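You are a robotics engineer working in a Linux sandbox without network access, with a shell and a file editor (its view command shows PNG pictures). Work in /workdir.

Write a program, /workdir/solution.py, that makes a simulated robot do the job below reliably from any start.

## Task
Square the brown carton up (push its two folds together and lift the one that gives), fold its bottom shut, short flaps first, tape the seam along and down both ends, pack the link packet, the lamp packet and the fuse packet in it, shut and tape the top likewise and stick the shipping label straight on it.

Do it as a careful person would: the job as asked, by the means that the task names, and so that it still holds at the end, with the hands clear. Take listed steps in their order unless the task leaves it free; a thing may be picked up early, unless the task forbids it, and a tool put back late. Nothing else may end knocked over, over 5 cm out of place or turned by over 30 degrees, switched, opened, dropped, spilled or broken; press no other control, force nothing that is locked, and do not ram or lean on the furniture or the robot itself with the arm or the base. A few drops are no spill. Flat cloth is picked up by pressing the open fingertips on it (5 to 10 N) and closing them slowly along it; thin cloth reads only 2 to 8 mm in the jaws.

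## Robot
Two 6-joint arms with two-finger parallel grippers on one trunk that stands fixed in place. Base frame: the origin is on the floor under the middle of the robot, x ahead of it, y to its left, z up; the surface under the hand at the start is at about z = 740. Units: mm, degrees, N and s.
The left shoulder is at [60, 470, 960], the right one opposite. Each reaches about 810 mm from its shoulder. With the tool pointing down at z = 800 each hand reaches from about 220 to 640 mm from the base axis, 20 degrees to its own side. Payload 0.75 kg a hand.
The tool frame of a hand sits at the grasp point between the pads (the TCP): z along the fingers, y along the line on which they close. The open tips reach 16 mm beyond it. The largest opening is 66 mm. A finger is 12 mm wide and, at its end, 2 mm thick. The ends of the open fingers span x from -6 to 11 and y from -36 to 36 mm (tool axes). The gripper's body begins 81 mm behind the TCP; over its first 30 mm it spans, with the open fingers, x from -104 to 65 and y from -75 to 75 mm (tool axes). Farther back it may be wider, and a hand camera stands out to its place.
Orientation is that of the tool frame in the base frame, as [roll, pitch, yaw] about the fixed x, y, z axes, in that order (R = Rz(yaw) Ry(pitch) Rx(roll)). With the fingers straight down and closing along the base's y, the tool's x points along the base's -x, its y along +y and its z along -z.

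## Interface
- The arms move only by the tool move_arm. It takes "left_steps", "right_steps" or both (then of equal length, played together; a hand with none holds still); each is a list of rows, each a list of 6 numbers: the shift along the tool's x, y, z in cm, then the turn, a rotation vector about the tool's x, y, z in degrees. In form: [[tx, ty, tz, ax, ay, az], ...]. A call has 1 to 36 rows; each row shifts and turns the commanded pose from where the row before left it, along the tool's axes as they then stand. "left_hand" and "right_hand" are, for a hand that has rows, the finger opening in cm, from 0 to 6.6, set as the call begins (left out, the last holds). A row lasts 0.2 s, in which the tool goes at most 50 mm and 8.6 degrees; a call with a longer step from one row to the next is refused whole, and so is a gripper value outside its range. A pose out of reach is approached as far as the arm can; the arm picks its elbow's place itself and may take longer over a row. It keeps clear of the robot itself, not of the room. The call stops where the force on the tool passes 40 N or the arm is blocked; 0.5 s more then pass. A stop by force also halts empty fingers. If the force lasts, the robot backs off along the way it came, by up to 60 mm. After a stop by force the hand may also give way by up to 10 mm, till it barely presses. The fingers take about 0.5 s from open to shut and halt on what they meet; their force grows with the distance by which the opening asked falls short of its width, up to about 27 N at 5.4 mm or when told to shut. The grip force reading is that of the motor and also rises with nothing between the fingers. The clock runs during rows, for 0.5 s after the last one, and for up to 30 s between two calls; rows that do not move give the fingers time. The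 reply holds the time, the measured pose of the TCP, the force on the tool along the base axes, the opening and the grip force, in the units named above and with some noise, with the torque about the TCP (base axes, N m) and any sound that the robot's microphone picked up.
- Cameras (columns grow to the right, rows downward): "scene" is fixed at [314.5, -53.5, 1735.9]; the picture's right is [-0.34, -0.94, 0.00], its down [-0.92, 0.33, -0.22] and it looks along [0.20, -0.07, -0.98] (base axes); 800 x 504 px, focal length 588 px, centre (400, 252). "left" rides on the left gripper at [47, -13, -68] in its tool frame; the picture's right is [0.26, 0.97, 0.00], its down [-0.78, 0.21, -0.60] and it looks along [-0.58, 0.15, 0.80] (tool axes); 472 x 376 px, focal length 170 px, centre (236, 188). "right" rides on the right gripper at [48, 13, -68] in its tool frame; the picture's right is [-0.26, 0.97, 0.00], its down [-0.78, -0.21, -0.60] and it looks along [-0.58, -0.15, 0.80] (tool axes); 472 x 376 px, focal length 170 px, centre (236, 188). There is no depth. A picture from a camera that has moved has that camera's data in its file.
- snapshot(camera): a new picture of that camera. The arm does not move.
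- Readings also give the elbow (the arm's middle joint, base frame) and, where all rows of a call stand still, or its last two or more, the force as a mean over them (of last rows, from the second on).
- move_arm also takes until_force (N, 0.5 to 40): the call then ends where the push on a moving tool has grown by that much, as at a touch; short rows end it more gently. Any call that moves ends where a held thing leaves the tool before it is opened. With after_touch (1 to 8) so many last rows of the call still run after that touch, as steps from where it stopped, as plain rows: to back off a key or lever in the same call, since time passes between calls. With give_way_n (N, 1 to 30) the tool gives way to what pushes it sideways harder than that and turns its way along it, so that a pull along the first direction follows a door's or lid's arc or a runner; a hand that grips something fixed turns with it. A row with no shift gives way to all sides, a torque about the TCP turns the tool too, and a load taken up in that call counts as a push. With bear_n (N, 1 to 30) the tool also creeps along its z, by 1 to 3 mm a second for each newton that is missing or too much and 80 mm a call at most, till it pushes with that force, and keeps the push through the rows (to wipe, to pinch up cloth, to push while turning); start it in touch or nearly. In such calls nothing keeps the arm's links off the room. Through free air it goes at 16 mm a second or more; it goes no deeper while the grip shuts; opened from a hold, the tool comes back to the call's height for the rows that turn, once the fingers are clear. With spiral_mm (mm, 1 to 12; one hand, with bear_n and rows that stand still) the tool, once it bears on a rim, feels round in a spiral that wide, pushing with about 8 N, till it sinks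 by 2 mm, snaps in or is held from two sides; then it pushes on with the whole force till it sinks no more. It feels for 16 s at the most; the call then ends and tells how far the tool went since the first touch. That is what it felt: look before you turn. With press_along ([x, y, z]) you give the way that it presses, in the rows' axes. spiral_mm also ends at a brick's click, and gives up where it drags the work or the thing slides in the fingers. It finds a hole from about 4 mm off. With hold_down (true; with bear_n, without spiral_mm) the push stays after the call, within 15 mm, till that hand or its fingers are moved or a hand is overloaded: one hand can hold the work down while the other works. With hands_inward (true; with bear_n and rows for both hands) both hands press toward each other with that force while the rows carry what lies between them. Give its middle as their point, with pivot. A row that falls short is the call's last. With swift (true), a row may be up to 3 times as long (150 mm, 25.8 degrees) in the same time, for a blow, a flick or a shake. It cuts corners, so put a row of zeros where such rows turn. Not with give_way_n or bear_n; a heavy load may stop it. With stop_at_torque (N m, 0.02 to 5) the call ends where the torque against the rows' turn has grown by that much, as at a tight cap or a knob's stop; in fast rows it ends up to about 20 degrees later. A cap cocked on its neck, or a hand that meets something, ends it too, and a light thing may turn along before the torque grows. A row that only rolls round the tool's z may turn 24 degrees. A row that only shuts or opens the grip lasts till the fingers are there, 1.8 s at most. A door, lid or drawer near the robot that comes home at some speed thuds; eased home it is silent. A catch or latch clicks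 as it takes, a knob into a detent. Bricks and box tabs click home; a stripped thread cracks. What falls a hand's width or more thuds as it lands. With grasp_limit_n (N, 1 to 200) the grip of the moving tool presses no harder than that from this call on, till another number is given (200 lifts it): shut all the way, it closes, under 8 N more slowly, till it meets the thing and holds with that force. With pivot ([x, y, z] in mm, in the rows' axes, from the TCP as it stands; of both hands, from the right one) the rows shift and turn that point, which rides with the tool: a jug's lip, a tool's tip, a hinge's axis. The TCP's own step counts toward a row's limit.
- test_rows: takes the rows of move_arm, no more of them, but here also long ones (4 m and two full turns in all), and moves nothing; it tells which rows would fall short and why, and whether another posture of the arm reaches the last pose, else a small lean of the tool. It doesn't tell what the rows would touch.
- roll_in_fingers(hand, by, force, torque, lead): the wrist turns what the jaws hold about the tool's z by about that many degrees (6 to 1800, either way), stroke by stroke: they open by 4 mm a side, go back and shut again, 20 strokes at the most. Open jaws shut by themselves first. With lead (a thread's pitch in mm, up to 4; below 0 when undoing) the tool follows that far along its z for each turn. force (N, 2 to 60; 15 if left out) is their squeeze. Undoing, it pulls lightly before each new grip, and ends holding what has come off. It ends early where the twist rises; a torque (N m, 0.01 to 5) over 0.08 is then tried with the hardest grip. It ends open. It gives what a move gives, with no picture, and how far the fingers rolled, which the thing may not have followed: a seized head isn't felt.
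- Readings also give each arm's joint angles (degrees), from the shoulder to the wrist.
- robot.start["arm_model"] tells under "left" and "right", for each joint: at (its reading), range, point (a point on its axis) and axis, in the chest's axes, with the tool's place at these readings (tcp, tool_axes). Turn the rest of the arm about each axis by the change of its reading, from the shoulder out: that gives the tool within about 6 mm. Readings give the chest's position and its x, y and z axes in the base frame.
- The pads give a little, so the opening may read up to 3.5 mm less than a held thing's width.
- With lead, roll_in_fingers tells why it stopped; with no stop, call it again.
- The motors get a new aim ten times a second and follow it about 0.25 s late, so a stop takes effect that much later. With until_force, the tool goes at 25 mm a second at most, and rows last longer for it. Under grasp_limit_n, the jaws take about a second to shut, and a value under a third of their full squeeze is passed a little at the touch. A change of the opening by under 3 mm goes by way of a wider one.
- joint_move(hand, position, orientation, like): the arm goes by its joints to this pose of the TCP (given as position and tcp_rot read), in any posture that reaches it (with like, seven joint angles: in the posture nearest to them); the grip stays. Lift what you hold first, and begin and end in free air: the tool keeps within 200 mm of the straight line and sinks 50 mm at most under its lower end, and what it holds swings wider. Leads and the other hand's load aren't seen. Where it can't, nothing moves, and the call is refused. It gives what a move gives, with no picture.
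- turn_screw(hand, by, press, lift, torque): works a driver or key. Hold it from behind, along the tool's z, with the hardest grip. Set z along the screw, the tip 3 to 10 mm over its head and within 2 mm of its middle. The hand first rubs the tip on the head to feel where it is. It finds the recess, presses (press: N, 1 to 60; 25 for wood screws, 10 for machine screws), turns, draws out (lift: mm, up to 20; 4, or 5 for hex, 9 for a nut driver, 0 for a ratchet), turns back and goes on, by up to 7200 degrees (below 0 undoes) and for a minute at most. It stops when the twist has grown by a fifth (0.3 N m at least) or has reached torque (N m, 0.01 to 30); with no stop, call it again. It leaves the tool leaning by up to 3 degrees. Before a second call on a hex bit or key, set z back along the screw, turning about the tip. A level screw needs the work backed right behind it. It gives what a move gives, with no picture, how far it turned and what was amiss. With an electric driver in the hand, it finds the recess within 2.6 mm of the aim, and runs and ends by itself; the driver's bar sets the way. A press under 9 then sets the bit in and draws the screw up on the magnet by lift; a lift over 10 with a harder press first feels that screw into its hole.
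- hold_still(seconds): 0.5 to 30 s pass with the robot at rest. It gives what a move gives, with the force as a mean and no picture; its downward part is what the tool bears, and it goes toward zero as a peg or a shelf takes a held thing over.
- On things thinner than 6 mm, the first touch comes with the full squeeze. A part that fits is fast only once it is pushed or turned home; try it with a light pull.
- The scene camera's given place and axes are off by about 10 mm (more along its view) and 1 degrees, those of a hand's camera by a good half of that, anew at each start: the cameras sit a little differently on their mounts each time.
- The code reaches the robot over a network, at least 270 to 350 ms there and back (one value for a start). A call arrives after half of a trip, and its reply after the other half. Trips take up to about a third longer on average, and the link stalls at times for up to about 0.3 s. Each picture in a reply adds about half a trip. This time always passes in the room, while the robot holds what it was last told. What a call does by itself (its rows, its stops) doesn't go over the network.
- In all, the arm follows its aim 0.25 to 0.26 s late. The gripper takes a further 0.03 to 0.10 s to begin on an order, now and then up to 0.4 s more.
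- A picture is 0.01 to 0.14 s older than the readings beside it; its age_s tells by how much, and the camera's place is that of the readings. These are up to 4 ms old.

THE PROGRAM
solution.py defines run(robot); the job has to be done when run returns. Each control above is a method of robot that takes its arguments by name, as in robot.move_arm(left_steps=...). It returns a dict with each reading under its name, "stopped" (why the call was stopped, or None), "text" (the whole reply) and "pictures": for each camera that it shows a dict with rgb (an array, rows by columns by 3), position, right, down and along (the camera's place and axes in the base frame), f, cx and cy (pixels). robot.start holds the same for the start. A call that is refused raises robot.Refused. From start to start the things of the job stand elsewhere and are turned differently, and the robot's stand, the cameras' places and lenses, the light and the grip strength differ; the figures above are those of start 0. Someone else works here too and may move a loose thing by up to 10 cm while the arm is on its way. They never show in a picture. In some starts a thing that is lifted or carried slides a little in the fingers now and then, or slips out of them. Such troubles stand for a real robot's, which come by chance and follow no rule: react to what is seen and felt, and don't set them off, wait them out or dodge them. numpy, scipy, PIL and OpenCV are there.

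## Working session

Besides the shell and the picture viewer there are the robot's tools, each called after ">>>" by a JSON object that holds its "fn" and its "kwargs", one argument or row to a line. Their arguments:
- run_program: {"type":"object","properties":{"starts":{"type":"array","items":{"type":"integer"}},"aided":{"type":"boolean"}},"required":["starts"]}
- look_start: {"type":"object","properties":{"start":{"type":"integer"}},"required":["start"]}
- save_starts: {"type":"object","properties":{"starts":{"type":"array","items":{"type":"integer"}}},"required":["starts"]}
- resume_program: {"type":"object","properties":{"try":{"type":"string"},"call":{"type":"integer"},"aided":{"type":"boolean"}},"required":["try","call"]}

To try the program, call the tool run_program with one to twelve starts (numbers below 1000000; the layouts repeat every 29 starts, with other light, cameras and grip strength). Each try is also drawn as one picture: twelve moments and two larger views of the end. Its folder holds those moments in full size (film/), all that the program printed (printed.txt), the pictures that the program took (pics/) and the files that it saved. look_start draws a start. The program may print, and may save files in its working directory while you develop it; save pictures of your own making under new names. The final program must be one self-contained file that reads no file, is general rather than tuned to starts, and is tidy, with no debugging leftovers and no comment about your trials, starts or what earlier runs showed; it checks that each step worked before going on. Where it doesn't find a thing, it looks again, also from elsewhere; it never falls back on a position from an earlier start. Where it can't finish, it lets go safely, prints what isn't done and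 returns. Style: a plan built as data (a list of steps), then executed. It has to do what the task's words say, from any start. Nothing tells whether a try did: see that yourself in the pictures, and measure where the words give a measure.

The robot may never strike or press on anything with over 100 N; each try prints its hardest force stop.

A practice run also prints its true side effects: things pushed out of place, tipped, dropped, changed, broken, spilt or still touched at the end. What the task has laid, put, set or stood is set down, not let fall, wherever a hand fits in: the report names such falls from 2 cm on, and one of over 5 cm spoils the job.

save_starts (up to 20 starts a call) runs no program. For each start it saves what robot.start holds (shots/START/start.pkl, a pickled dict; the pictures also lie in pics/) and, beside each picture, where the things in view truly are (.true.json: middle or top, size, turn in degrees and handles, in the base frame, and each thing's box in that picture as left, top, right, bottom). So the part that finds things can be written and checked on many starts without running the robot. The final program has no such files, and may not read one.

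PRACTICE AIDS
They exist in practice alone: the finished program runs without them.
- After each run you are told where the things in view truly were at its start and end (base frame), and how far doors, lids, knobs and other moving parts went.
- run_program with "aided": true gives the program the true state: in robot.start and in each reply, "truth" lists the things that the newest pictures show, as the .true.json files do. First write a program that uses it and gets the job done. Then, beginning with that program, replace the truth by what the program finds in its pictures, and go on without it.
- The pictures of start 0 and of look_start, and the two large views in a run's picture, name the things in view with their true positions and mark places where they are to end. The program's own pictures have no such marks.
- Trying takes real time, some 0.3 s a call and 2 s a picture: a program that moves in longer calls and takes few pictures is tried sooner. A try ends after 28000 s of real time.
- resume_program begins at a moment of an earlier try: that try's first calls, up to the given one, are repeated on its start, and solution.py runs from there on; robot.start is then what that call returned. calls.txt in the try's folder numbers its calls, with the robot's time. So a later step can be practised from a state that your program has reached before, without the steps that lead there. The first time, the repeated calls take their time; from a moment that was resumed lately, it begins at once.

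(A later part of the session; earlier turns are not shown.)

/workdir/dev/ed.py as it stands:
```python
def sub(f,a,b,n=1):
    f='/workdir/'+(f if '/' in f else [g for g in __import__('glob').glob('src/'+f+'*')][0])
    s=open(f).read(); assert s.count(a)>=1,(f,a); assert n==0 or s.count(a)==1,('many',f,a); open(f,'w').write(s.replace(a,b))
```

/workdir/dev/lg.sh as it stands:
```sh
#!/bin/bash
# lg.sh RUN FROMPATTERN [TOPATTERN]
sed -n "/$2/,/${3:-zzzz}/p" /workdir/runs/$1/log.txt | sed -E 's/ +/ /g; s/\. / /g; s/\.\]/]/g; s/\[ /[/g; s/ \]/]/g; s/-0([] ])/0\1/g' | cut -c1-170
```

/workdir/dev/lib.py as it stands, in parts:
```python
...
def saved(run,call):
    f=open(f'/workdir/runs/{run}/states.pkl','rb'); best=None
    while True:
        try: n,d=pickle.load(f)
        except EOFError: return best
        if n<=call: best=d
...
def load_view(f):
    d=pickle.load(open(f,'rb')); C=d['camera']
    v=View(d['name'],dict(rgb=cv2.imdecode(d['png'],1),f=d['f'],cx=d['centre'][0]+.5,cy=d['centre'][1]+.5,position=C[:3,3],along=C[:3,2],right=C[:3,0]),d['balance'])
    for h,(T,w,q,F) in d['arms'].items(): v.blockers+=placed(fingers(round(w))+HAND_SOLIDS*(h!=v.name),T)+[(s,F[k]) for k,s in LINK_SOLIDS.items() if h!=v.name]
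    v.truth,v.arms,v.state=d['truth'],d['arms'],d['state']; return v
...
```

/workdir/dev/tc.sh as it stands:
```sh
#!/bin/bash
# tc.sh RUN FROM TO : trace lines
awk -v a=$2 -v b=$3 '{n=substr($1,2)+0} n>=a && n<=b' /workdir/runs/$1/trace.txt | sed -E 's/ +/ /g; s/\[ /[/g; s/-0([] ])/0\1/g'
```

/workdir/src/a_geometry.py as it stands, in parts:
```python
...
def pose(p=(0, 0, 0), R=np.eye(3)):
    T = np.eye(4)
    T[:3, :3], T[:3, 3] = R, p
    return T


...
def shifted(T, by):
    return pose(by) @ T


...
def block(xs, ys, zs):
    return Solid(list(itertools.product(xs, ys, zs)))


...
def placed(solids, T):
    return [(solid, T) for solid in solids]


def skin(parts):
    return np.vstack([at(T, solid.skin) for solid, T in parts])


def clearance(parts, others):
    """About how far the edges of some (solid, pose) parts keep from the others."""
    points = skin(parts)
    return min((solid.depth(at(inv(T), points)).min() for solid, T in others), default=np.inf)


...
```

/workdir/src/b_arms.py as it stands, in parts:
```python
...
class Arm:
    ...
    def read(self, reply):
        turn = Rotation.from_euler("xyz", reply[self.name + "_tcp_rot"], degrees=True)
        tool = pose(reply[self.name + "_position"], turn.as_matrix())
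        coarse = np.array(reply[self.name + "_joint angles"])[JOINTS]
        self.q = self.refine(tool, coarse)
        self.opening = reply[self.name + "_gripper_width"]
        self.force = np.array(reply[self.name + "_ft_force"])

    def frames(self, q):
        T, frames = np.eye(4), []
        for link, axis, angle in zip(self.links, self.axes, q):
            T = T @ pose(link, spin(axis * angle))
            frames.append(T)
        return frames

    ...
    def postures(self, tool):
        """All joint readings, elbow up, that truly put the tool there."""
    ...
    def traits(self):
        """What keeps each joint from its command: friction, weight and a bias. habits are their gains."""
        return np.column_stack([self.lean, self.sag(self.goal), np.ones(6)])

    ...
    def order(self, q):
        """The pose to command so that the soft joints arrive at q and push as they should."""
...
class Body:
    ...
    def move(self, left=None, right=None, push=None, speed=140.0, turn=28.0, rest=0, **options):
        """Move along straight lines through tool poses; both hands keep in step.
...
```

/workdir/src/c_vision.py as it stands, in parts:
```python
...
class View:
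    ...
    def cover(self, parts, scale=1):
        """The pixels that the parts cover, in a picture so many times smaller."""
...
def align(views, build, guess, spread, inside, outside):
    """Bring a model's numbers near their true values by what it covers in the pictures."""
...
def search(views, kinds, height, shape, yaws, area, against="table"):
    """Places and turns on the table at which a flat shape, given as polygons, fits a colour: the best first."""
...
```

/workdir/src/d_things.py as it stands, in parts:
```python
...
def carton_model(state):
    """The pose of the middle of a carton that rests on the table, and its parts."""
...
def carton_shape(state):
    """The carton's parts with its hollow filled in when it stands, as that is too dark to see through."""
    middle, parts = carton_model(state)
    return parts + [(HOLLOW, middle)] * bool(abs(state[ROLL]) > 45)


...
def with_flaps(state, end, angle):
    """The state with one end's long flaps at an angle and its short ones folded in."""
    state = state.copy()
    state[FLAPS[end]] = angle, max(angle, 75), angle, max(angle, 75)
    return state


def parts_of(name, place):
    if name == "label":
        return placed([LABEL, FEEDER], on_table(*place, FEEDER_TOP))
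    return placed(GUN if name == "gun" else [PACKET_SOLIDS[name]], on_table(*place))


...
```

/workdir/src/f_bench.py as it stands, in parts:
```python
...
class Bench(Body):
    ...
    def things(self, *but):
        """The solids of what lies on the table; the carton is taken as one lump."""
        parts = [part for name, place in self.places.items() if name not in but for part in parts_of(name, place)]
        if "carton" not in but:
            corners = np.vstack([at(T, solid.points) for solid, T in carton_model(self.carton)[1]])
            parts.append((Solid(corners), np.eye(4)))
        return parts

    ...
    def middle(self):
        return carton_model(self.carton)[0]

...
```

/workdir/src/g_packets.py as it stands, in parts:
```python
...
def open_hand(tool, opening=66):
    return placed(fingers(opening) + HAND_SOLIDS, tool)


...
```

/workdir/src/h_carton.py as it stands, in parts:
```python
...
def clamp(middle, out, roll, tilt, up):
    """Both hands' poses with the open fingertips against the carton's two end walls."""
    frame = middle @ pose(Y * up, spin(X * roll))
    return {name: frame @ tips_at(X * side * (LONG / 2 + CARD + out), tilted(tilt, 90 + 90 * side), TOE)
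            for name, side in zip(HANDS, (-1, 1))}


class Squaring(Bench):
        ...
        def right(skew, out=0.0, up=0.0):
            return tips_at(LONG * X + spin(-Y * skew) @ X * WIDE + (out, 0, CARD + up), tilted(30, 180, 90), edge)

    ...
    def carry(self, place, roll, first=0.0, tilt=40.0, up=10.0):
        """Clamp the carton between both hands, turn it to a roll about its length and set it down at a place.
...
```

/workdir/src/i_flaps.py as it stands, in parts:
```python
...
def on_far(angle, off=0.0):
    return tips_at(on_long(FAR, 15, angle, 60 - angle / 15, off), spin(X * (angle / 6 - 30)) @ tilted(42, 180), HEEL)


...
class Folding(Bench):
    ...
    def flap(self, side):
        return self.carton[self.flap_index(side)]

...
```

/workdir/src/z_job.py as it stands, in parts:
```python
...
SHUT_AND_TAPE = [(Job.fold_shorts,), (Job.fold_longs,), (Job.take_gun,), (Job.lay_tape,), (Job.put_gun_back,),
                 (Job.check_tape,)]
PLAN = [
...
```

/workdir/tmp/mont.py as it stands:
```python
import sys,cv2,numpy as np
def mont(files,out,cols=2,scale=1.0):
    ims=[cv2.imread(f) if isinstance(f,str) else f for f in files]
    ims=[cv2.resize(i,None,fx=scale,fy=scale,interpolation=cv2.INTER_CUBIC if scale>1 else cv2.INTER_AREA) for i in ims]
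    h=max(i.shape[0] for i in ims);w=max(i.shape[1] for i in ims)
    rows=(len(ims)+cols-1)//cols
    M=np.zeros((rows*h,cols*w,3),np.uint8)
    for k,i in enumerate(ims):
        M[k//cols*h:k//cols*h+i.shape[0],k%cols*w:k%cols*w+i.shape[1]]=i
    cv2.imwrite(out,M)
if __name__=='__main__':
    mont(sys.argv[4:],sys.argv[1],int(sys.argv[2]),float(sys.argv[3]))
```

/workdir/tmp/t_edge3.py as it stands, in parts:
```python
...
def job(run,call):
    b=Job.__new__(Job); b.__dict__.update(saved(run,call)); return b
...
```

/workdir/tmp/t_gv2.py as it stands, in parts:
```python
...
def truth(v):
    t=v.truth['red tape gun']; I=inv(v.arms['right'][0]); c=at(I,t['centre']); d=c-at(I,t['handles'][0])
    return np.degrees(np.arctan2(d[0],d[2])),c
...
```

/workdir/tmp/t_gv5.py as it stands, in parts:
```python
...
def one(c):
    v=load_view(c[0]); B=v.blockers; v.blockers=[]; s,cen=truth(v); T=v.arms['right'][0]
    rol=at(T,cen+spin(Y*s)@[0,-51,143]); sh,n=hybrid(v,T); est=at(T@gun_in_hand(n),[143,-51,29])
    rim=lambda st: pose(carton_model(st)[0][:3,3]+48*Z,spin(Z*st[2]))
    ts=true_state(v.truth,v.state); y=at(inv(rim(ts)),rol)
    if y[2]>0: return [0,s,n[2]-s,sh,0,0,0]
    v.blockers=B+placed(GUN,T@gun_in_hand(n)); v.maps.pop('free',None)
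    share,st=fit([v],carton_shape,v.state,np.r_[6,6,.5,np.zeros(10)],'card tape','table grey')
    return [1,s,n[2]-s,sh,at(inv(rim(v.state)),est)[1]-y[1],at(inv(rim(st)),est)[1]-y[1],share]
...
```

```bash
cd /workdir && cat dev/dry.py | head -80; cat > tmp/t_c2.py <<'E'
import sys; sys.path.insert(0,'/workdir/tmp')
from t_edge3 import *
for run,call in [('058_start12',293),('058_start34',336)]:
  b=job(run,call); F=parts_of('label',b.places['label']); print(skin(F)[:,0].min(), b.right.limits[2])
  for x,y in [(395,-160),(375,-160),(375,-145),(355,-160),(355,-135),(340,-160),(340,-125)]:
    o=[]
    for before,roll,first,up in((-90,0,-55,0),(0,90,-65,12)):
        s=b.carton.copy(); s[:4]=x,y,-90,before; e=s.copy(); e[3]=roll
        S=np.linspace(s,e,5); c=[];el=[];cc=[]
        for st_ in S:
            M,parts=carton_model(st_); cc.append(min(clearance(parts,F),clearance(F,parts)))
            for out in(0,35):
                H=clamp(M,out,first-before,72,up)
                ql=b.left.postures(H['left']); qr=b.right.postures(H['right'])
                if ql: p=b.left.parts(ql[0]); c.append(min(clearance(p,F),clearance(F,p)))
                el.append(qr[0][2] if qr else 999)
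        o.append(f'hand {min(c):.0f} carton {min(cc):.0f} elbow {max(el[::2]):.0f}/{max(el):.0f}')
    print(x,y,o)
E
python tmp/t_c2.py
```

```text
"""python dev/dry.py LAYOUTS... : run the plan on an ideal kinematic robot with ideal eyes"""
import sys,os
sys.path.insert(0,'/workdir/dev')
import lib
from lib import *
lib.DRY=True
def layout(k):
    f=f'/workdir/ck/layout{k}.pkl'
    if not os.path.exists(f):
        s0=pickle.load(open(f'/workdir/shots/{k}/start.pkl','rb')); T={}
        for g in glob.glob(f'/workdir/shots/{k}/pics/*.true.json'): T.update({t['name'].replace('brown carton ',''):t for t in json.load(open(g))['things']})
        P=lambda n,a=0:np.r_[T[n]['centre'][:2],T[n]['yaw']+a]
        pl={n:P(n+' packet') for n in PACKETS}; pl['label']=P('shipping label',90); V=[View('scene',s0['pictures']['scene'])]
        pl['gun']=P('red tape gun') if 'red tape gun' in T else {1:np.r_[480,-470,10.],6:np.r_[464,-506,10.]}.get(k,find_gun(V)[1])
        c=true_state(T,flat_state(find_flat(V))); tb=search(V,"table",0,[oblong((0,400),(-800,0))],np.arange(-12,13,2),((100,700),(-560,560)),"grey")[0]
        pickle.dump((pl,c[:3],tb),open(f,'wb'))
    return pickle.load(open(f,'rb'))
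class Fake:
    Refused=KeyError; truth={}
    def __init__(s,k): s.start=pickle.load(open(f'/workdir/shots/{k}/start.pkl','rb')); s.n=0; s.last={'time_s':0}; s.L=layout(k)
    def __getattr__(s,k):
        def f(**kw):
            s.n+=1; s.last['time_s']+=.9+.2*max([len(v) for n,v in kw.items() if n.endswith('_steps')]+[0])
            for h in HANDS:
                if h+'_hand' in kw:
                    w=kw[h+'_hand']*10; a=s.b.arms[h]
                    for n,p in s.b.places.items():
                        if w==0 and clearance(placed(fingers(0),a.aimed),parts_of(n,p))<0: w={'gun':21.7,'label':0}.get(n) if n not in PACKETS else PACKETS[n][0]-1
                    a.opening=w
            return {}
        return f
def take(b,r):
    for a in b.arms.values(): a.q=a.goal.copy()
    if abs(b.right.push[1])>15: b.right.q=b.right.solve(shifted(b.right.now,12*Y),b.right.q)
def survey(b):
    pl,c,tb=b.robot.L; b.places={k:v.copy() for k,v in pl.items()}; b.carton=flat_state(c); b.table=on_table(*tb); b.scene=np.eye(4); b.park()
Body.take=take; Bench.find=lambda *a,**k:None; Bench.locate=lambda *a,**k:0.; PLAN[0].actions[0]=(survey,)
Job.seen_outside=lambda b,n:n in b.places; Job.seen_inside=lambda b,n:n not in b.places and not b.taken
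_room=Body.room; _swing=Body.swing
def room(b,*a): r=_room(b,*a); b._r.append(r); return r
def swing(b,*a,**k):
    b._r=[]; _swing(b,*a,**k)
    if max(b._r)<0 or len(b._r)>16: print('   route',who(),len(b._r),round(max(b._r)))
Body.room=room; Body.swing=swing
_set=Job.set_packet
def setp(b,n,h,p): print('  ',n,h[0],round(np.degrees(np.arccos(-b.arms[h].aimed[2,2].clip(-1,1)))),p.round(),end=''); _set(b,n,h,p)
Job.set_packet=setp
if os.path.exists('/workdir/dev/dry_more.py'): exec(open('/workdir/dev/dry_more.py').read())
def go(r,last=None):
    b=r.b=Job(r); t=time.time()
    for i,step in enumerate(PLAN[:last]):
        try:
            for f,*a in step.actions: f(b,*a)
        except Trouble as e:
            import traceback; print(' FAIL',step.what,e,[f'{f.name}:{f.lineno}' for f in traceback.extract_tb(e.__traceback__)][1:4]); return False
    print(' ok',r.n,'calls',round(r.last['time_s']),'s cpu',round(time.time()-t),[v[:2].round().tolist() for v in b.stations.values()]); report(); return True
if __name__=='__main__':
    for k in sys.argv[2:] or range(19):
        r=Fake(int(k)); print(k,r.L[2],end=''); go(r,int(sys.argv[1]))
466.079383791866 [  2. 178.]
395 -160 ['hand 5 carton 13 elbow 129/129', 'hand -8 carton 11 elbow 127/127']
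375 -160 ['hand 12 carton 16 elbow 133/133', 'hand 1 carton 14 elbow 131/131']
375 -145 ['hand 15 carton 3 elbow 133/133', 'hand 2 carton -0 elbow 131/131']
355 -160 ['hand 25 carton 19 elbow 137/137', 'hand 10 carton 17 elbow 135/135']
355 -135 ['hand 28 carton 7 elbow 137/137', 'hand 11 carton -4 elbow 135/135']
340 -160 ['hand 35 carton 24 elbow 140/140', 'hand 15 carton 19 elbow 138/138']
340 -125 ['hand 39 carton 21 elbow 140/140', 'hand 15 carton 4 elbow 137/138']
436.7610687583929 [  2. 178.]
395 -160 ['hand -3 carton 132 elbow 129/129', 'hand -17 carton 128 elbow 127/127']
375 -160 ['hand 9 carton 132 elbow 134/134', 'hand -12 carton 128 elbow 131/131']
375 -145 ['hand -3 carton 117 elbow 134/134', 'hand -15 carton 114 elbow 131/131']
355 -160 ['hand 15 carton 132 elbow 138/138', 'hand -2 carton 128 elbow 135/135']
355 -135 ['hand 8 carton 107 elbow 137/138', 'hand -9 carton 104 elbow 135/135']
340 -160 ['hand 20 carton 132 elbow 141/141', 'hand 3 carton 128 elbow 138/138']
340 -125 ['hand 15 carton 99 elbow 140/141', 'hand -1 carton 95 elbow 138/138']
```

```bash
cd /workdir && dev/lg.sh 058_start10 "DO stand taping 90 call 59" "Trying" | grep -v carry:196 | cut -c1-130; dev/tc.sh 058_start10 601 606;  dev/lg.sh 058_start15 "DO stand taping -90 call 2" "Trying" | cut -c1-140| head -12;  dev/lg.sh 058_start17 "DO stand taping 90 call 5" "Trying" | grep -v carry:196| cut -c1-130; for d in runs/058_*; do echo ${d##*start} $(grep -E "DO stand|carry:208" $d/log.txt | sed -E 's/.*DO stand (.)[a-z]* (-?90).*/ |\1\2/; s/.*carry:208 \[ *([-0-9]*)\. *([-0-9]*)\. *([-0-9]*)\..*/\1,\2,\3/' | head -16); done
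```

```text
DO stand taping 90 call 593 t 1062
[596] loc stand:215 [327 -166 -89 90 89] 0.92 err [-8.9 -1.1 -0.1 -0.5 0] fl [90 90 90 78] [90 90] !-3.3,1.8
[609] loc carry:208 [334 -179 -91 90 89] 0.75 err [-8 -2.3 -0.2 0.1 0.1] fl [90 90 90 90] [90 90] !-2.5,2.4
[624] loc carry:208 [334 -181 -91 90 89] 0.75 err [-8.1 -2.2 -0.2 0.1 0.1] fl [90 90 90 90] [90 90] !-2.5,2.3
[637] loc carry:208 [337 -179 -91 90 89] 0.75 err [-8 -2.3 -0.3 0 0.2] fl [90 90 90 90] [90 90] !-2.3,2.0
[652] loc carry:208 [338 -180 -91 90 89] 0.76 err [-7.9 -2 -0.4 0 0] fl [90 90 90 90] [90 90] !-2.4,2.0
[666] loc carry:208 [340 -180 -91 90 89] 0.75 err [-7.8 -2 -0.3 0 0] fl [90 90 90 90] [90 90] !-2.4,2.0
[679] loc carry:208 [343 -179 -91 90 89] 0.74 err [-7.9 -2.3 -0.2 0.1 0.1] fl [90 90 90 90] [90 90] !-2.5,2.1
 at ['stand:223'] 679
Trying to shut and tape its top: the carton does not come to stand where it should.
[601] carry:199 l [324 -44 796] e[0 0 -2] F[-3 5 2] w66 r [330 -289 796] e[-1 -1 -2] F[1 0 2] w66 
[602] carry:201 l [326 -56 795] e[1 3 -2] F[-4 8 3] w66 r [333 -275 795] e[2 -2 -2] F[-4 -3 2] w66 
[603] carry:203 l [326 -57 796] e[1 2 -2] F[-4 12 1] w66 r [333 -275 795] e[3 -2 -2] F[1 -8 1] w66 
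[604] carry:204 l [359 -68 797] e[4 3 0] F[-2 10 3] w66 r [356 -286 796] e[1 -1 -2] F[0 -7 2] w66 
[605] carry:206 l [359 -68 795] e[4 3 -2] F[-1 2 2] w66 r [357 -286 796] e[2 -2 -1] F[-1 0 2] w66 
[606] carry:207 l [355 -31 865] e[0 0 -3] F[3 -6 -4] w66 r [355 -323 867] e[0 1 -1] F[0 0 -6] w66 
DO stand taping -90 call 283 t 530
[286] loc stand:215 [344 -182 -90 -90 89] 0.74 err [-2.1 -4.5 -0.4 -1.9 0.1] fl [52 88 52 75] [53 56] !-5.8,1.5
[290] loc carry:196 [345 -181 -90 -90 89] 0.48 err [-1.5 -4.7 -0.8 -1.8 -0.1] fl [52 88 52 88] [53 56] !-5.5,2.5
[299] loc carry:208 [356 -180 -89 -90 89] 0.55 err [-1.2 -4.8 -0.7 -1.6 -0.2] fl [52 88 52 88] [90 90] !-5.0,1.8
[303] loc carry:196 [356 -180 -90 -90 89] 0.5 err [-0.9 -4.7 -0.8 -1.6 -0.1] fl [52 88 52 88] [90 90] !-5.0,1.8
[312] loc carry:208 [356 -180 -90 -90 89] 0.55 err [-1.2 -4.8 -0.9 -1.6 -0.1] fl [52 88 52 87] [90 90] !-5.1,1.8
[316] loc carry:196 [357 -179 -90 -90 89] 0.5 err [-1 -4.6 -0.8 -1.6 0.1] fl [52 88 52 87] [90 90] !-5.1,1.8
[325] loc carry:208 [357 -180 -90 -90 89] 0.57 err [-1.3 -4.5 -0.8 -1.6 0] fl [52 87 52 87] [90 90] !-5.1,1.7
[329] loc carry:196 [357 -180 -90 -90 89] 0.5 err [-1 -4.5 -0.8 -1.6 0] fl [52 87 52 87] [90 90] !-5.1,1.7
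[338] loc carry:208 [358 -180 -91 -90 90] 0.57 err [-1.4 -4.8 -1 -1.7 0] fl [52 87 52 87] [90 90] !-5.2,1.7
[342] loc carry:196 [358 -180 -90 -90 90] 0.5 err [-1 -4.7 -0.5 -1.7 -0.1] fl [52 87 52 87] [90 90] !-5.2,1.7
[351] loc carry:208 [358 -180 -90 -90 90] 0.6 err [-1.2 -4.7 -0.6 -1.7 -0.1] fl [52 87 52 87] [90 90] !-5.2,1.6
DO stand taping 90 call 520 t 977
[523] loc stand:215 [329 -166 -90 90 88] 0.95 err [-6.8 -1.3 -0.6 -0.4 -0.3] fl [90 90 90 76] [54 58] !-3.1,1.9
[537] loc carry:208 [334 -179 -91 90 88] 0.76 err [-7 -1.9 -0.5 0 -0.3] fl [90 90 90 90] [90 90] !-2.2,2.5
[550] loc carry:208 [336 -179 -91 90 88] 0.74 err [-6.8 -1.9 -0.3 0 -0.4] fl [90 90 90 90] [90 90] !-2.4,2.3
[563] loc carry:208 [338 -179 -91 90 88] 0.76 err [-6.8 -2.2 -0.4 0.1 -0.2] fl [90 90 90 90] [90 90] !-2.5,1.9
[576] loc carry:208 [341 -179 -91 90 88] 0.75 err [-6.9 -2.1 -0.5 0 -0.4] fl [90 90 90 90] [90 90] !-2.4,2.3
[589] loc carry:208 [343 -179 -91 90 88] 0.76 err [-6.8 -1.9 -0.4 0 -0.5] fl [90 90 90 90] [90 90] !-2.4,2.0
[602] loc carry:208 [345 -179 -91 90 88] 0.75 err [-6.6 -1.9 -0.3 0 -0.4] fl [90 90 90 90] [90 90] !-2.2,2.5
 at ['stand:223'] 602
Trying to shut and tape its top: the carton does not come to stand where it should.
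10 |t-90 357,-181,-90 |p90 396,-160,-91 386,-160,-91 358,-6,-91 |p90 |p90 |p90 |t90 357,-178,-91 |t90 345,-179,-91 346,-180,-91 348,-179,-91 |t90
11 |t-90 385,-179,-91 |t-90
12 |t-90 356,-180,-90 |p90 398,-163,-89 |p90 |p90
15 |t-90 378,-179,-89 |t-90 356,-180,-89 356,-180,-90 357,-180,-90 358,-180,-91 358,-180,-90 358,-180,-90 |t-90 358,-181,-90 358,-180,-91 358,-180,-91 358,-180,-90 358,-180,-90 358,-180,-90
16 |t-90 355,-177,-88 |p90 396,-161,-90 385,-160,-91 356,-5,-91 |p90 |p90 |p90 |t90 354,-177,-91 |t90 352,-177,-91 |t90 347,-178,-91
17 |t-90 356,-180,-90 |p90 396,-162,-89 385,-160,-91 358,-7,-93 |p90 |p90 |p90 |t90 358,-179,-92 |t90 334,-179,-91 336,-179,-91 338,-179,-91 341,-179,-91
18 |t-90 379,-177,-92 |p90 397,-158,-89 387,-158,-92 359,-4,-92 |p90 |p90 |p90 |t90 374,-177,-92
29 |t-90 381,-180,-90 |p90 401,-164,-90 390,-162,-91 361,-7,-92 |p90 |p90 |p90 |t90 379,-179,-91 |t90 373,-180,-91
3 |t-90 427,-163,-91 |t-90 |t-90
34 |t-90 356,-180,-91 |p90 396,-162,-90 |p90 |p90
4 |t-90 375,-176,-90 |t-90 |p90 398,-160,-90 387,-158,-92 357,-4,-92 |p90 |p90 |p90 |t90 369,-177,-92 |t90 368,-179,-92 |t90 357,-177,-91
7 |t-90 375,-180,-90
```

```bash
cd /workdir && cat > tmp/t_c3.py <<'E'
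import sys; sys.path.insert(0,'/workdir/tmp')
from t_edge3 import *
v=load_view('/workdir/runs/058_start10/v609_right.pkl'); 
for n,t in v.truth.items():
    if 'packet' not in n: print(n,{k:x for k,x in t.items() if k in('centre','top','size','now')})
v=load_view('/workdir/runs/058_start10/v607_scene.pkl'); 
for n,t in v.truth.items():
    if 'packet' not in n: print(n,{k:x for k,x in t.items() if k in('centre','top','size','now')})
E
python tmp/t_c3.py
```

```text
brown carton {'centre': [413.0, -176.0, 790.0], 'size': [200.0, 96.0, 4.0]}
shipping label {'centre': [615.0, 95.0, 815.0], 'size': [60.0, 100.0, 0.0]}
left top flap {'centre': [343.0, -110.0, 834.0], 'now': 89.9}
right top flap {'centre': [341.0, -243.0, 834.0], 'now': 89.9}
left wall {'centre': [342.0, -75.0, 790.0], 'now': 88.9}
right wall {'centre': [341.0, -278.0, 790.0], 'now': 88.9}
front top flap {'centre': [378.0, -176.0, 838.0], 'now': 90.0}
back top flap {'centre': [305.0, -177.0, 838.0], 'now': 90.2}
back wall {'centre': [270.0, -177.0, 790.0], 'now': 91.1}
red tape gun {'centre': [496.0, -500.0, 769.0], 'size': [307.0, 125.0, 58.0]}
label feeder {'centre': [647.0, 91.0, 777.0], 'size': [120.0, 118.0, 75.0]}
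carton leaflet {'centre': [779.0, -257.0, 873.0], 'size': [420.0, 193.0, 265.0]}
brown carton {'centre': [413.0, -176.0, 790.0], 'size': [200.0, 96.0, 4.0]}
shipping label {'centre': [615.0, 95.0, 815.0], 'size': [60.0, 100.0, 0.0]}
left top flap {'centre': [343.0, -110.0, 834.0], 'now': 89.9}
right top flap {'centre': [341.0, -243.0, 834.0], 'now': 89.9}
left wall {'centre': [342.0, -75.0, 790.0], 'now': 88.9}
right wall {'centre': [341.0, -278.0, 790.0], 'now': 88.9}
front top flap {'centre': [378.0, -176.0, 838.0], 'now': 90.0}
back top flap {'centre': [305.0, -177.0, 838.0], 'now': 90.2}
back wall {'centre': [270.0, -177.0, 790.0], 'now': 91.1}
red tape gun {'centre': [496.0, -500.0, 769.0], 'size': [307.0, 125.0, 58.0]}
label feeder {'centre': [647.0, 91.0, 777.0], 'size': [120.0, 118.0, 75.0]}
carton leaflet {'centre': [779.0, -257.0, 873.0], 'size': [420.0, 193.0, 265.0]}
```

```bash
cd /workdir && dev/lg.sh 058_start3 "DO fold_shorts" "DO stand" | cut -c1-150; dev/tc.sh 058_start3 208 228; cat > tmp/t_c3.py <<'E'
import sys; sys.path.insert(0,'/workdir/tmp')
from t_edge3 import *
for c in (212,216,219):
    b=job('058_start3',c); print(b.right.goal,b.left.goal)
far=b.flap(FAR)
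for T in b.rim@[shifted(on_far(far, 15), 45 * Z), on_far(far, 10), on_far(45),on_far(90)]: print(b.right.postures(T))
E
python tmp/t_c3.py
```

```text
DO fold_shorts call 200 t 375
[203] loc fold_shorts:73 [427 -163 -91 -90 91] 0.86 err [-7.4 -3.9 -0.9 0 -0.1] fl [0 0 0 1] [0 0]
DO fold_longs call 209 t 394
[212] loc catch_shorts:101 [424 -164 -89 -90 89] 0.82 err [-8.3 -3.9 -0.4 0 -0.1] fl [0 59 0 59] [1 0]
 at ['fold_longs:125', 'move:378', 'onward:174'] 219
Trying to shut and tape its bottom: the right wrist would have to flip.
 [227] heard: thud
DO stand taping -90 call 227 t 427
[208] fold_shorts:86 l [436 -94 898] e[7 3 7] F[-6 6 4] w28 r [429 -231 893] e[3 -3 2] F[-1 1 5] w28 
[209] fold_shorts:92 l [430 -87 932] e[2 0 -4] F[9 -11 -2] w28 r [425 -241 936] e[0 -2 -1] F[2 1 -4] w28 
[210] follow:313 l [358 -30 938] e[1 3 0] F[0 0 2] w28 r [449 -229 946] e[-1 1 2] F[-1 0 3] w0 
[213] catch_shorts:103 l [350 -44 937] e[-3 1 -1] F[-5 6 1] w28 r [448 -230 942] e[-2 0 -1] F[-7 -2 0] w0 
[214] settle:434 l [354 -45 938] e[2 1 -1] F[-6 6 0] w28 r [449 -230 943] e[-1 0 -1] F[-4 0 0] w0 
[215] catch_shorts:105 l [355 -90 937] e[2 0 -1] F[-6 8 0] w28 
[216] catch_shorts:106 l [357 -104 910] e[4 1 1] F[-6 9 1] w28 r [453 -216 906] e[3 -2 2] F[-1 -2 4] w0 
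[217] catch_shorts:109 l [356 -106 910] e[3 -1 0] F[4 -7 2] w2 
[218] catch_shorts:110 l [357 -105 910] e[2 0 0] F[-10 8 1] w3 
[219] catch_shorts:111 r [451 -214 1003] e[1 0 -1] F[0 1 -4] w0 
[220] recover:16 l [356 -107 917] e[1 -2 6] F[9 -9 8] w22 
[221] recover:16 r [451 -214 1004] e[1 0 0] F[1 0 -2] w20 
[222] withdraw:444 l [356 -107 917] e[1 -2 7] F[5 -6 3] w23 r [451 -214 1004] e[1 0 0] F[1 2 -1] w20 
[223] withdraw:450 l [375 -83 921] e[5 1 -5] F[11 -11 -2] w23 
[224] withdraw:450 r [452 -235 1087] e[1 -2 0] F[0 0 -5] w20 
[225] follow:313 l [413 143 992] e[-1 -2 -3] F[8 -4 2] w23 r [622 -471 1233] e[3 0 -1] F[8 0 2] w20 
[227] follow:313 l [325 380 1005] e[0 0 1] F[6 -1 2] w22 r [323 -560 1005] e[-2 0 1] F[5 -1 -1] w20 thud
[  14.9   14.   103.4 -130.7  -65.3   81.2] [ 48.9  26.3  84.9  45.2  42.2 -63.5]
[  18.8   18.3  102.9 -133.9  -60.4   82.3] [ 55.1  39.7  65.5  33.4  44.3 -46. ]
[  18.8   11.2   92.7 -140.3  -72.7   96. ] [ 46.2  62.6  30.   56.6  80.5 -27.3]
[array([ 17.9,  47.6,  35.4,  48.4, 100.6, -49.8])]
[array([ 18. ,  45.2,  48.4,  46.8,  93.6, -58. ]), array([  18. ,   45.2,   48.4, -133.2, -101.7,  122. ])]
[array([ 20.4,  29.5,  77.8,  45. ,  77.5, -71.6]), array([  20.4,   29.5,   77.8, -135. ,  -85.7,  108.4])]
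[array([ 21.8,  25.5,  91.1,  46.1,  64.7, -82.5]), array([  21.8,   25.5,   91.1, -133.9,  -72.8,   97.5])]
```

```bash
cd /workdir && dev/lg.sh 058_start11 "DO fold_shorts" "zzz" | cut -c1-125 | grep -v roll; dev/tc.sh 058_start11 221 228; dev/lg.sh 058_start15 "DO square" "DO stand" | cut -c1-120 | grep -v brace;  dev/tc.sh 058_start15 129 138; grep -h "gun" runs/058_start4/log.txt | grep find | cut -c1-60 | tr '\n' ' '
```

```text
DO fold_shorts call 177 t 336
[180] loc fold_shorts:73 [385 -179 -91 -90 90] 0.8 err [3.4 -0.8 -0.1 0 -0.8] fl [0 0 0 1] [0 0]
DO fold_longs call 183 t 351
[186] loc catch_shorts:101 [383 -176 -91 -90 90] 0.72 err [1.9 -0.1 -0.1 0 0.5] fl [0 63 0 59] [2 -1]
[203] loc fold_near:152 [383 -178 -93 -90 88] 0.86 err [3 -1 0.1 0.1 -0.8] fl [19 90 90 90] [19 90]
[216] loc fold_near:164 [384 -179 -93 -90 88] 0.87 err [3.5 -1.7 -0.1 -0.1 -0.5] fl [90 90 89 90] [90 90]
DO take_gun call 216 t 414
[221] find gun[515 -555 -1]E[4 1 2] [0.58]
 [225] stopped in row 8 (right hand): the held thing left the tool; the commanded pose is now the measured one
 at ['take_gun:85', 'gauge_gun:54'] 228
Trying to shut and tape its bottom: the gun does not sit right in the hand.
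DO stand taping -90 call 236 t 459
[239] loc stand:215 [377 -179 -91 -90 88] 0.92 err [3.2 -1.5 -0.1 0.1 -0.7] fl [52 88 52 90] [90 90]
DO fold_shorts call 239 t 459
[242] loc fold_shorts:73 [377 -179 -91 -90 88] 0.91 err [3.3 -1.6 -0.1 0.1 -0.7] fl [52 88 52 90] [90 90]
DO fold_longs call 242 t 459
DO take_gun call 250 t 480
[252] find gun[518 -550 -1] [0.62]
[255] find gun[517 -552 -2]E[4 2 2] [0.59]
DO lay_tape call 264 t 502
 [274] heard: rip
[222] follow:313 r [428 -570 838] e[0 -1 0] F[0 0 3] w66 
[223] take_gun:73 r [427 -570 763] e[-1 0 0] F[0 0 2] w50 
[224] take_gun:75 r [427 -570 763] e[-1 -1 0] F[-4 1 -2] w22 
[226] take_gun:81 r [553 -574 998] e[-1 -1 2] F[2 -1 -3] w0 
[227] take_gun:84 r [534 -574 1042] e[-1 -1 2] F[2 0 -2] w0 
DO square call 99 t 194
[102] loc square:161 [409 -278 -75 0 2] 1.0 err [-1.4 -3.9 -0.1 -0.2 0.2] fl [0 0 0 0] [0 0]
[105] loc lay_straight:65 [409 -278 -75 0 2] 1.0 err [-1.8 -3.9 -0.1 -0.2 0.2] fl [0 0 0 0] [0 0]
[107] loc lay_straight:70 [409 -278 -75 0 2] 1.0 err [-1.8 -3.8 -0.1 -0.1 0.2] fl [0 0 0 0] [0 0]
[116] loc lay_straight:65 [385 -210 -74 0 2] 0.99 err [-2 -3.7 -0.2 -0.3 0.2] fl [0 0 0 0] [0 0]
[118] loc lay_straight:70 [385 -210 -74 0 2] 0.98 err [-1 -3.6 -0.4 -0.1 0.2] fl [0 0 0 0] [0 0]
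[128] loc lay_straight:65 [370 -163 -91 0 2] 0.99 err [-1.4 -4.3 -0.3 0 0.2] fl [0 0 0 0] [0 0]
 [137] stopped in row 6 (right hand): the force on the tool passed its limit at 40 N (the readings are from after the st
 at ['square:164', 'push_folds:116', 'move:380', 'play:411'] 137
Trying to square the carton up: a move was stopped: stopped in row 6 (right hand): the force on the tool passed its limi
DO square call 145 t 275
[148] loc square:161 [370 -174 -91 0 2] 0.99 err [-1.4 -4.3 -0.3 0 0.2] fl [0 0 0 0] [0 0]
[151] loc lay_straight:65 [370 -174 -91 0 2] 0.98 err [-1.6 -4.3 -0.3 0 0.2] fl [0 0 0 0] [0 0]
[166] loc square:165 [369 -142 -92 0 65] 0.88 err [-1 -4.1 -0.3 0 -0.2] fl [0 0 0 0] [0 0]
[183] loc square:172 [370 -118 -91 0 88] 0.9 err [-1 -4.5 -0.1 0 -0.5] fl [0 0 0 0] [0 0]
STEP 3 shut and tape its bottom call 183 t 335
DO stand taping -90 call 183 t 335
[129] follow:313 l [374 34 802] e[0 -1 1] F[-4 6 2] w66 r [366 -362 798] e[-1 -1 -2] F[2 -1 3] w66 
[133] brace:89 l [374 26 750] e[1 -1 1] F[-4 5 3] w66 r [364 -354 750] e[-3 -1 -3] F[0 0 2] w16 
[134] settle:434 r [369 -352 756] e[3 1 3] F[-2 -1 -5] w16 
[135] settle:434 r [365 -353 752] e[-1 0 -2] F[2 -1 2] w16 
[136] push_folds:114 l [375 19 741] e[2 0 0] F[-4 5 4] w66 r [364 -352 746] e[-3 -3 1] F[-7 -6 16] w16 
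[138] recover:16 l [368 5 742] e[1 1 1] F[3 -1 -3] w66 
[35] find gun[ 556. -559.   12.]E[4. 5. 2.] label[629. 103.  [234] find gun[ 557. -560.   11.]E[5. 4. 1.] [0.58] [279] find gun[ 557. -558.   12.]E[4. 4. 1.] [0.55] [312] find gun[ 557. -558.   12.]E[4. 4. 1.] [0.55] [356] find gun[ 564. -556.   12.]E[4. 4. 1.] [0.52] [576] find gun[ 564. -555.   12.]E[4. 5. 1.] [0.55] [621] find gun[ 573. -550.   13.]E[5. 4. 1.] [0.57] [679] find gun[ 572. -550.   13.]E[4. 4. 1.] [0.57] [726] find gun[ 578. -547.   17.]E[1. 6. 3.] [0.5] [797] find gun[ 579. -548.   16.]E[2. 5. 2.] [0.52] [837] find gun[ 585. -543.   17.]E[5. 5. 2.] [0.58] 
```

```bash
cd /workdir && for d in runs/058_*; do echo ${d##*start} $(grep -E "push_folds:(114|116)" $d/trace.txt | sed -E 's/.* r \[[^]]*\] //; s/ +/ /g; s/\[ /[/g; s/ w.*//') n=$(grep -c "push_folds:127" $d/trace.txt); done; grep -c "lay_straight:70" runs/058_*/log.txt | sed 's/.*start//; s/\/log.txt//' | tr '\n' ' '; cat > tmp/t_fl.py <<'E'
import sys,re; sys.path.insert(0,'/workdir/dev')
from lib import *
from multiprocessing import Pool
cases=[]
for d in sorted(glob.glob('/workdir/runs/05[58]_*')):
    for m in re.finditer(r'\[(\d+)\] loc (check_tape|carry:2|stand|fold_shorts)\S* \[(.*?)\].* fl \[(.*?)\]',open(d+'/log.txt').read()):
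        fl=[float(x) for x in m[4].split()]; n=int(m[1])
        if 20<fl[0]<80 or (m[2]=='check_tape') or (fl[0]>80 and n%3==0): cases.append((d,n,m[2],fl))
def one(c):
    d,n,w,fl=c; V=[load_view(f'{d}/v{n-2+i:03d}_{k}.pkl') for i,k in enumerate(('scene',)+HANDS)]
    st=saved(d[14:],n+1)['carton'].copy() if w!='carry:2' else V[0].state.copy(); st=V[0].state.copy(); end=-1 if st[3]<0 else 1
    how=(np.r_[14,14,4,0,2,np.zeros(8)],'card tape','table grey')
    st=fit(V,carton_shape,align(V,carton_shape,st,*how),*how)[1]
    votes=[v.votes('card tape','table grey dark') for v in V]; A=np.arange(0,91,6)
    S=np.array([[vote[v.cover(carton_shape(with_flaps(st,end,a)))>0].sum() for v,vote in zip(V,votes)] for a in A]); S-=S[-1]
    return f"{d[14:].replace('_start','/')}@{n}{w[:2]} {fl[0]:.0f}>{A[S.sum(1).argmax()]} {S[9].astype(int)}".replace('  ',' ')
print('; '.join(Pool().map(one,cases)))
E
python tmp/t_fl.py
```

```text
10 e[3 0 1] F[-3 -1 4] e[4 -5 1] F[0 -15 2] n=0
11 e[1 -1 1] F[-4 -3 7] e[2 -4 1] F[-1 -16 3] n=0
12 e[1 -1 0] F[-7 -5 10] e[1 0 0] F[-2 -16 4] n=2
15 e[-3 -3 1] F[-7 -6 16] e[1 -1 2] F[-6 -4 11] e[2 -7 2] F[-6 -19 9] n=0
16 e[1 -1 1] F[-5 -3 7] e[2 -3 1] F[2 -15 0] n=0
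17 e[-2 -2 1] F[-5 -2 7] e[-1 -1 1] F[-4 -14 4] n=6
18 e[-3 -1 1] F[-9 -3 11] e[0 -4 1] F[-1 -15 3] n=0
29 e[1 -1 1] F[-4 -2 6] e[1 -2 1] F[-2 -15 3] n=2
3 e[-2 -2 1] F[-0 -4 9] e[-1 -1 0] F[3 -15 1] n=3
34 e[-2 -1 1] F[-4 -6 13] e[-0 -6 0] F[-4 -21 11] n=0
4 e[0 -3 1] F[-6 -5 11] e[3 -6 1] F[-5 -17 9] n=0
7 e[3 -1 1] F[-3 -4 9] e[1 -1 1] F[-5 -15 5] n=2
10:1 11:3 12:2 15:2 16:3 17:3 18:1 29:2 3:2 34:4 4:2 7:2 055/2@248ch 90>90 [-225 -884 -856]; 055/2@496ch 90>90 [-166 -876 -833]; 055/8@276ch 90>90 [ -39 -932 -975]; 055/8@282st 90>90 [ -36 -908 -947]; 055/8@514ch 90>90 [ -8 -848 -941]; 055/9@263ch 90>90 [ -53 -987 -1042]; 055/9@513ch 90>90 [  6 -958 -1072]; 058/10@237ch 90>90 [  -1 -1095 -759]; 058/10@243st 90>90 [  -1 -1096 -724]; 058/10@519ca 90>90 [ -7 -463 -477]; 058/10@609ca 90>90 [ -3 -464 -444]; 058/10@624ca 90>90 [ -3 -484 -390]; 058/10@666ca 90>90 [  2 -438 -460]; 058/11@239st 52>54 [18 0 0]; 058/11@242fo 52>54 [14 0 0]; 058/12@265ch 90>90 [ -60 -944 -754]; 058/15@286st 52>78 [-30  0  0]; 058/15@299ca 52>90 [ -30 -164 -140]; 058/15@312ca 52>90 [ -26 -138 -260]; 058/15@325ca 52>90 [ -25 -93 -145]; 058/15@338ca 52>90 [ -20 -113 -86]; 058/15@351ca 52>90 [ -22 -84 -152]; 058/15@364ca 52>90 [ -20 -117 -92]; 058/15@373st 52>78 [-24  0  0]; 058/15@388ca 52>90 [ -22 -126 -99]; 058/15@401ca 52>90 [ -18 -99 -105]; 058/15@414ca 52>90 [ -21 -149 -109]; 058/15@429ca 52>90 [ -20 -114 -137]; 058/15@444ca 52>90 [ -19 -122 -130]; 058/15@457ca 51>90 [-22 -96 -26]; 058/16@280ch 90>90 [ -169 -1059 -866]; 058/16@516st 90>78 [-86  0  0]; 058/17@282ch 90>90 [ -57 -1131 -979]; 058/17@288st 90>90 [ -56 -1164 -1015]; 058/17@537ca 90>90 [ -13 -443 -648]; 058/17@576ca 90>90 [ -13 -469 -609]; 058/18@221ch 90>90 [-363 -891 -791]; 058/18@476ch 90>90 [-268 -896 -712]; 058/29@278ch 90>90 [ -76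 -976 -597]; 058/29@593ch 90>90 [ -34 -792 -448]; 058/34@308ch 90>90 [-151 -938 -720]; 058/4@285ch 90>90 [-280 -967 -855]; 058/4@362ch 90>90 [ -298 -1038 -873]; 058/4@627ch 53>90 [ 95 -257  67]; 058/4@636st 53>60 [27 0 -7]; 058/4@649ca 52>54 [ -5 -102 133]; 058/4@652fo 52>90 [-40 -94 113]; 058/4@759ca 90>90 [-223 -709 -467]; 058/4@786ca 90>90 [-234 -660 -493]; 058/4@789fo 90>90 [-233 -662 -442]
```

```bash
cd /workdir && cp -r src tmp/src058 && cat dev/dry_more.py && python - <<'E'
import sys; sys.path.insert(0,'dev')
from ed import sub
# arms
sub('b','''# The table, the robot's own beam, and the back of the table, where the leaflet leans.
FURNITURE = [block((0, 1200), (-1200, 1200), (400, TABLE)), block((-200, 160), (-600, 600), (400, 860)),''','''BEAM = block((-200, 160), (-600, 600), (400, 860))             # the robot's own body
# The table, the beam, and the back of the table, where the leaflet leans.
FURNITURE = [block((0, 1200), (-1200, 1200), (400, TABLE)), BEAM,''')
sub('b','''        self.spot, self.held = TIP, []
''','''        self.spot, self.held, self.way_out = TIP, [], []
''')
sub('b','''        """The pose to command so that the soft joints arrive at q and push as they should."""''','''        """The pose to command, clear of the beam, so that the soft joints arrive at q and push as they should."""''')
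sub('b','''        return self.frames(q + (self.habits * self.traits()).sum(1) + bent + self.trim)[-1]
''','''        told = self.frames(q + (self.habits * self.traits()).sum(1) + bent + self.trim)[-1]
        return shifted(told, (X + Z) * max(0, 4 - clearance(placed(HAND_SOLIDS, told), [(BEAM, np.eye(4))])))
''')
sub('b','''        return reply["stopped"] or ("out of reach" if "out of reach" in reply["text"] else None)
''','''        return reply["stopped"] or next((line for line in reply["text"].splitlines() if "out of reach" in line), None)
''')
sub('b','''        """Send joint goals with their pushes, one for each row. Losing hold ends only a carrying move."""
        done, count = 0, len(next(iter(track.values())))
        for _ in range(count + 3):
            part, rows = range(done, min(count, done + 36)), {}
            for name, goals in track.items():
                arm, steps = self.arms[name], []
                for i in part:
                    q, arm.push = goals[i]
                    told = arm.order(q)
                    step, arm.told = inv(arm.told) @ told, told
''','''        """Send joint goals with their pushes, one for each row.

        The move goes on after a row that falls just a little short and, unless it is carrying, after losing hold.
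        """
        done, count = 0, len(next(iter(track.values())))
        for _ in range(count + 3):
            part, rows, told = range(done, min(count, done + 36)), {}, {}
            for name, goals in track.items():
                arm, steps = self.arms[name], []
                for i in part:
                    q, arm.push = goals[i]
                    told[name, i] = arm.order(q)
                    step, arm.told = inv(arm.told) @ told[name, i], told[name, i]
''')
sub('b','''            if not stopped:
                done = part.stop
                if done == count:
                    return
            elif "left the tool" in stopped and not carrying:
                row = re.search(r"row (\\d+)", stopped)
                done = part[min(int(row[1]), len(part)) - 1 if row else -1]
                for name in track:
                    self.arms[name].told = self.arms[name].frames(self.arms[name].q)[-1]
            else:
                break
''','''            done = part.stop
            if stopped:
                row, short = re.search(r"row (\\d+)", stopped), re.search(r"short by ([\\d.]+) mm and ([\\d.]+)", stopped)
                if not (float(short[1]) + 3 * float(short[2]) < 14 if short else "left the tool" in stopped and not carrying):
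                    break
                done = min(part.start + int(row[1]), done) if row else done
                for arm in map(self.arms.get, track):
                    arm.told, arm.known = told[arm.name, done - 1] if short else arm.frames(arm.q)[-1], False
                done -= not short
            if done == count:
                return
''')
sub('b','''        """Stop pushing, then draw the hands back and up as far as they can go."""
        self.move(push={name: np.zeros(3) for name in names})
        for name in names:
            arm = self.arms[name]
''','''        """Stop pushing, leave by the way out if there is one, then draw back and up as far as the hands can go."""
        self.move(push={name: np.zeros(3) for name in names})
        for name in names:
            arm = self.arms[name]
            way_out, arm.way_out = arm.way_out, []
            if len(way_out):
                self.move(**{name: way_out}, speed=50)
''')
# bench
sub('f','''                view.blockers += arm.parts(arm.q)[:2 if arm.name == name else None]
''','''                unseen = [*HAND_SOLIDS, *LINK_SOLIDS.values()] * (arm.name == name)
                view.blockers += [part for part in arm.parts(arm.q) if part[0] not in unseen]
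''')
sub('f','''[state] + [align(views, carton_shape, guess, *how) for guess in guesses] if skew else []''','''[state] + [align(views, carton_shape, guess, *how) for guess in guesses if skew]''')
# carton
sub('h','''feeder = self.table[:2, 3], skin(parts_of("label", self.places["label"]))[:, 0].min()
''','''feeder = self.table[:2, 3], skin(parts_of("label", self.places["label"]))[:, 0].min()
        taping = np.clip(edge + 92, 368, max(425, edge + 80))
''')
sub('h','''np.array([max(385, edge + 90), -160, -90.0])''','''np.array([max(np.clip(feeder - 92, 355, 392), edge + 95), -165, -90.0])''')
sub('h','''np.array([max(355, edge + 80), np.interp(edge, (300, 345), (-178, -162)), -90.0])''','''np.array([taping, np.interp(taping, (380, 425), (-178, -162)), -90.0])''')
sub('h','''clearance(open_hand(tool), self.things("carton")) for tool in left) > 8:''','''clearance(open_hand(tool), self.things("carton") + [(BEAM, pose(8 * X))]) for tool in left) > 8:''')
sub('h','''            middles = [shifted(carton_model(state)[0], 12 * Z) for state in states]
            return [self.middle] + middles + [shifted(middles[-1], -12 * Z)]''','''            middles = [shifted(carton_model(state)[0], 14 * Z) for state in states]
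            return [self.middle] + middles + [shifted(middles[-1], -14 * Z)]''')
sub('h','''tilt=40.0, up=10.0):''','''tilt=40.0, up=10.0, force=10.0):''')
sub('h','''{"left": 5.5 * middle[:3, 0], "right": -5.5 * middle[:3, 0]}''','''{"left": force * middle[:3, 0], "right": -force * middle[:3, 0]}''')
sub('h','''{(0, -90): (place, -90, 45, 72, 0), (-90, 90): (turning + 10 * X, 0, -55, 72, 0),
                 (0, 90): (turning, 90, -65, 72, 12)}''','''{(0, -90): (place, -90, 45), (-90, 90): (turning, 0, -55), (0, 90): (turning, 90, -65)}''')
sub('h','''self.carry(*turns[self.carton[ROLL], roll])''','''self.carry(*turns[self.carton[ROLL], roll], tilt=72, up=0, force=6)''')
E
```

```text
_entry=Arm.entry; _reach=Body.reach
def reach(b,left=None,right=None,**k):
    try: _reach(b,left,right,**k)
    except Trouble:
        for h,w in zip(HANDS,(left,right)):
            if w is not None and b.arms[h].entry(np.reshape(w,(-1,4,4))) is None:
                a=b.arms[h]; print('\n  ',h,[(round(np.linalg.norm(at(T,-200*Z)-a.shoulder)),*[q[3:].round().astype(int).tolist() for q in a.postures(T)[:1]]) for T in np.reshape(w,(-1,4,4))])
        raise
Body.reach=reach
_onward=Arm.onward
def onward(a,q,T,*m):
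    try: return _onward(a,q,T,*m)
    except Trouble:
        if sys._getframe(1).f_code.co_name=='move': print('\n  from',q,a.postures(T),round(np.linalg.norm(at(T,-200*Z)-a.shoulder)))
        raise
Arm.onward=onward

def gg(b):
    s=np.interp(b.carton[0],(355,420),(-3,8)); b.roller=pose(at(gun_in_hand((1,5,s,0)),(143,-51,29)),spin(Y*s)); b.right.held=placed(GUN,gun_in_hand((1,5,s,0))); return s
Job.gauge_gun=gg; Job.gauge_label=lambda b,s:(0,0,0,0); Bench.views=lambda *a:[0]; lib.tape_seen=lambda v,p,a:np.ones(3,bool); lib.fit=lambda *a:(1,(0,0,0))
_play=Body.play; WORST={}
def play(b,track,**k):
    f=sys._getframe(1)
    while f.f_code.co_name in('move','stay','grip','roll','settle'): f=f.f_back
    if f.f_code.co_name!='swing' and os.environ.get('V'):
        w=f'{f.f_code.co_name}:{f.f_lineno}'; n=len(next(iter(track.values())))
        for i in list(range(0,n,3))+[n-1]:
            Q={h:track[h][i][0] if h in track else a.goal for h,a in b.arms.items()}; P={h:a.parts(Q[h]) for h,a in b.arms.items()}
            vals={'arms':min(clearance(P['left'],P['right']),clearance(P['right'],P['left']))-15}
            for h in track:
                a=b.arms[h]; vals[h[0]+'reach']=588-np.linalg.norm(a.frames(Q[h])[4][:3,3]-a.shoulder); vals[h[0]+'q5']=abs(Q[h][4])-10
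                vals[h[0]+'things']=clearance(P[h][2:9],b.things('carton')+placed(FURNITURE,np.eye(4)))-3
                C=carton_model(b.carton)[1]
                if f.f_code.co_name in('pack','lay_label','peel_label','pick_packet','check_tape','lay_tape'): vals[h[0]+'carton']=min(clearance(P[h][2:9],C),clearance(C,P[h][2:9]))-3
            for key,v in vals.items():
                if v<0: WORST[w,key]=min(WORST.get((w,key),0),v)
    return _play(b,track,**k)
Body.play=play
def report():
    if WORST: print('    '+', '.join(f'{w} {k} {v:.0f}' for (w,k),v in WORST.items()))
    WORST.clear()
```

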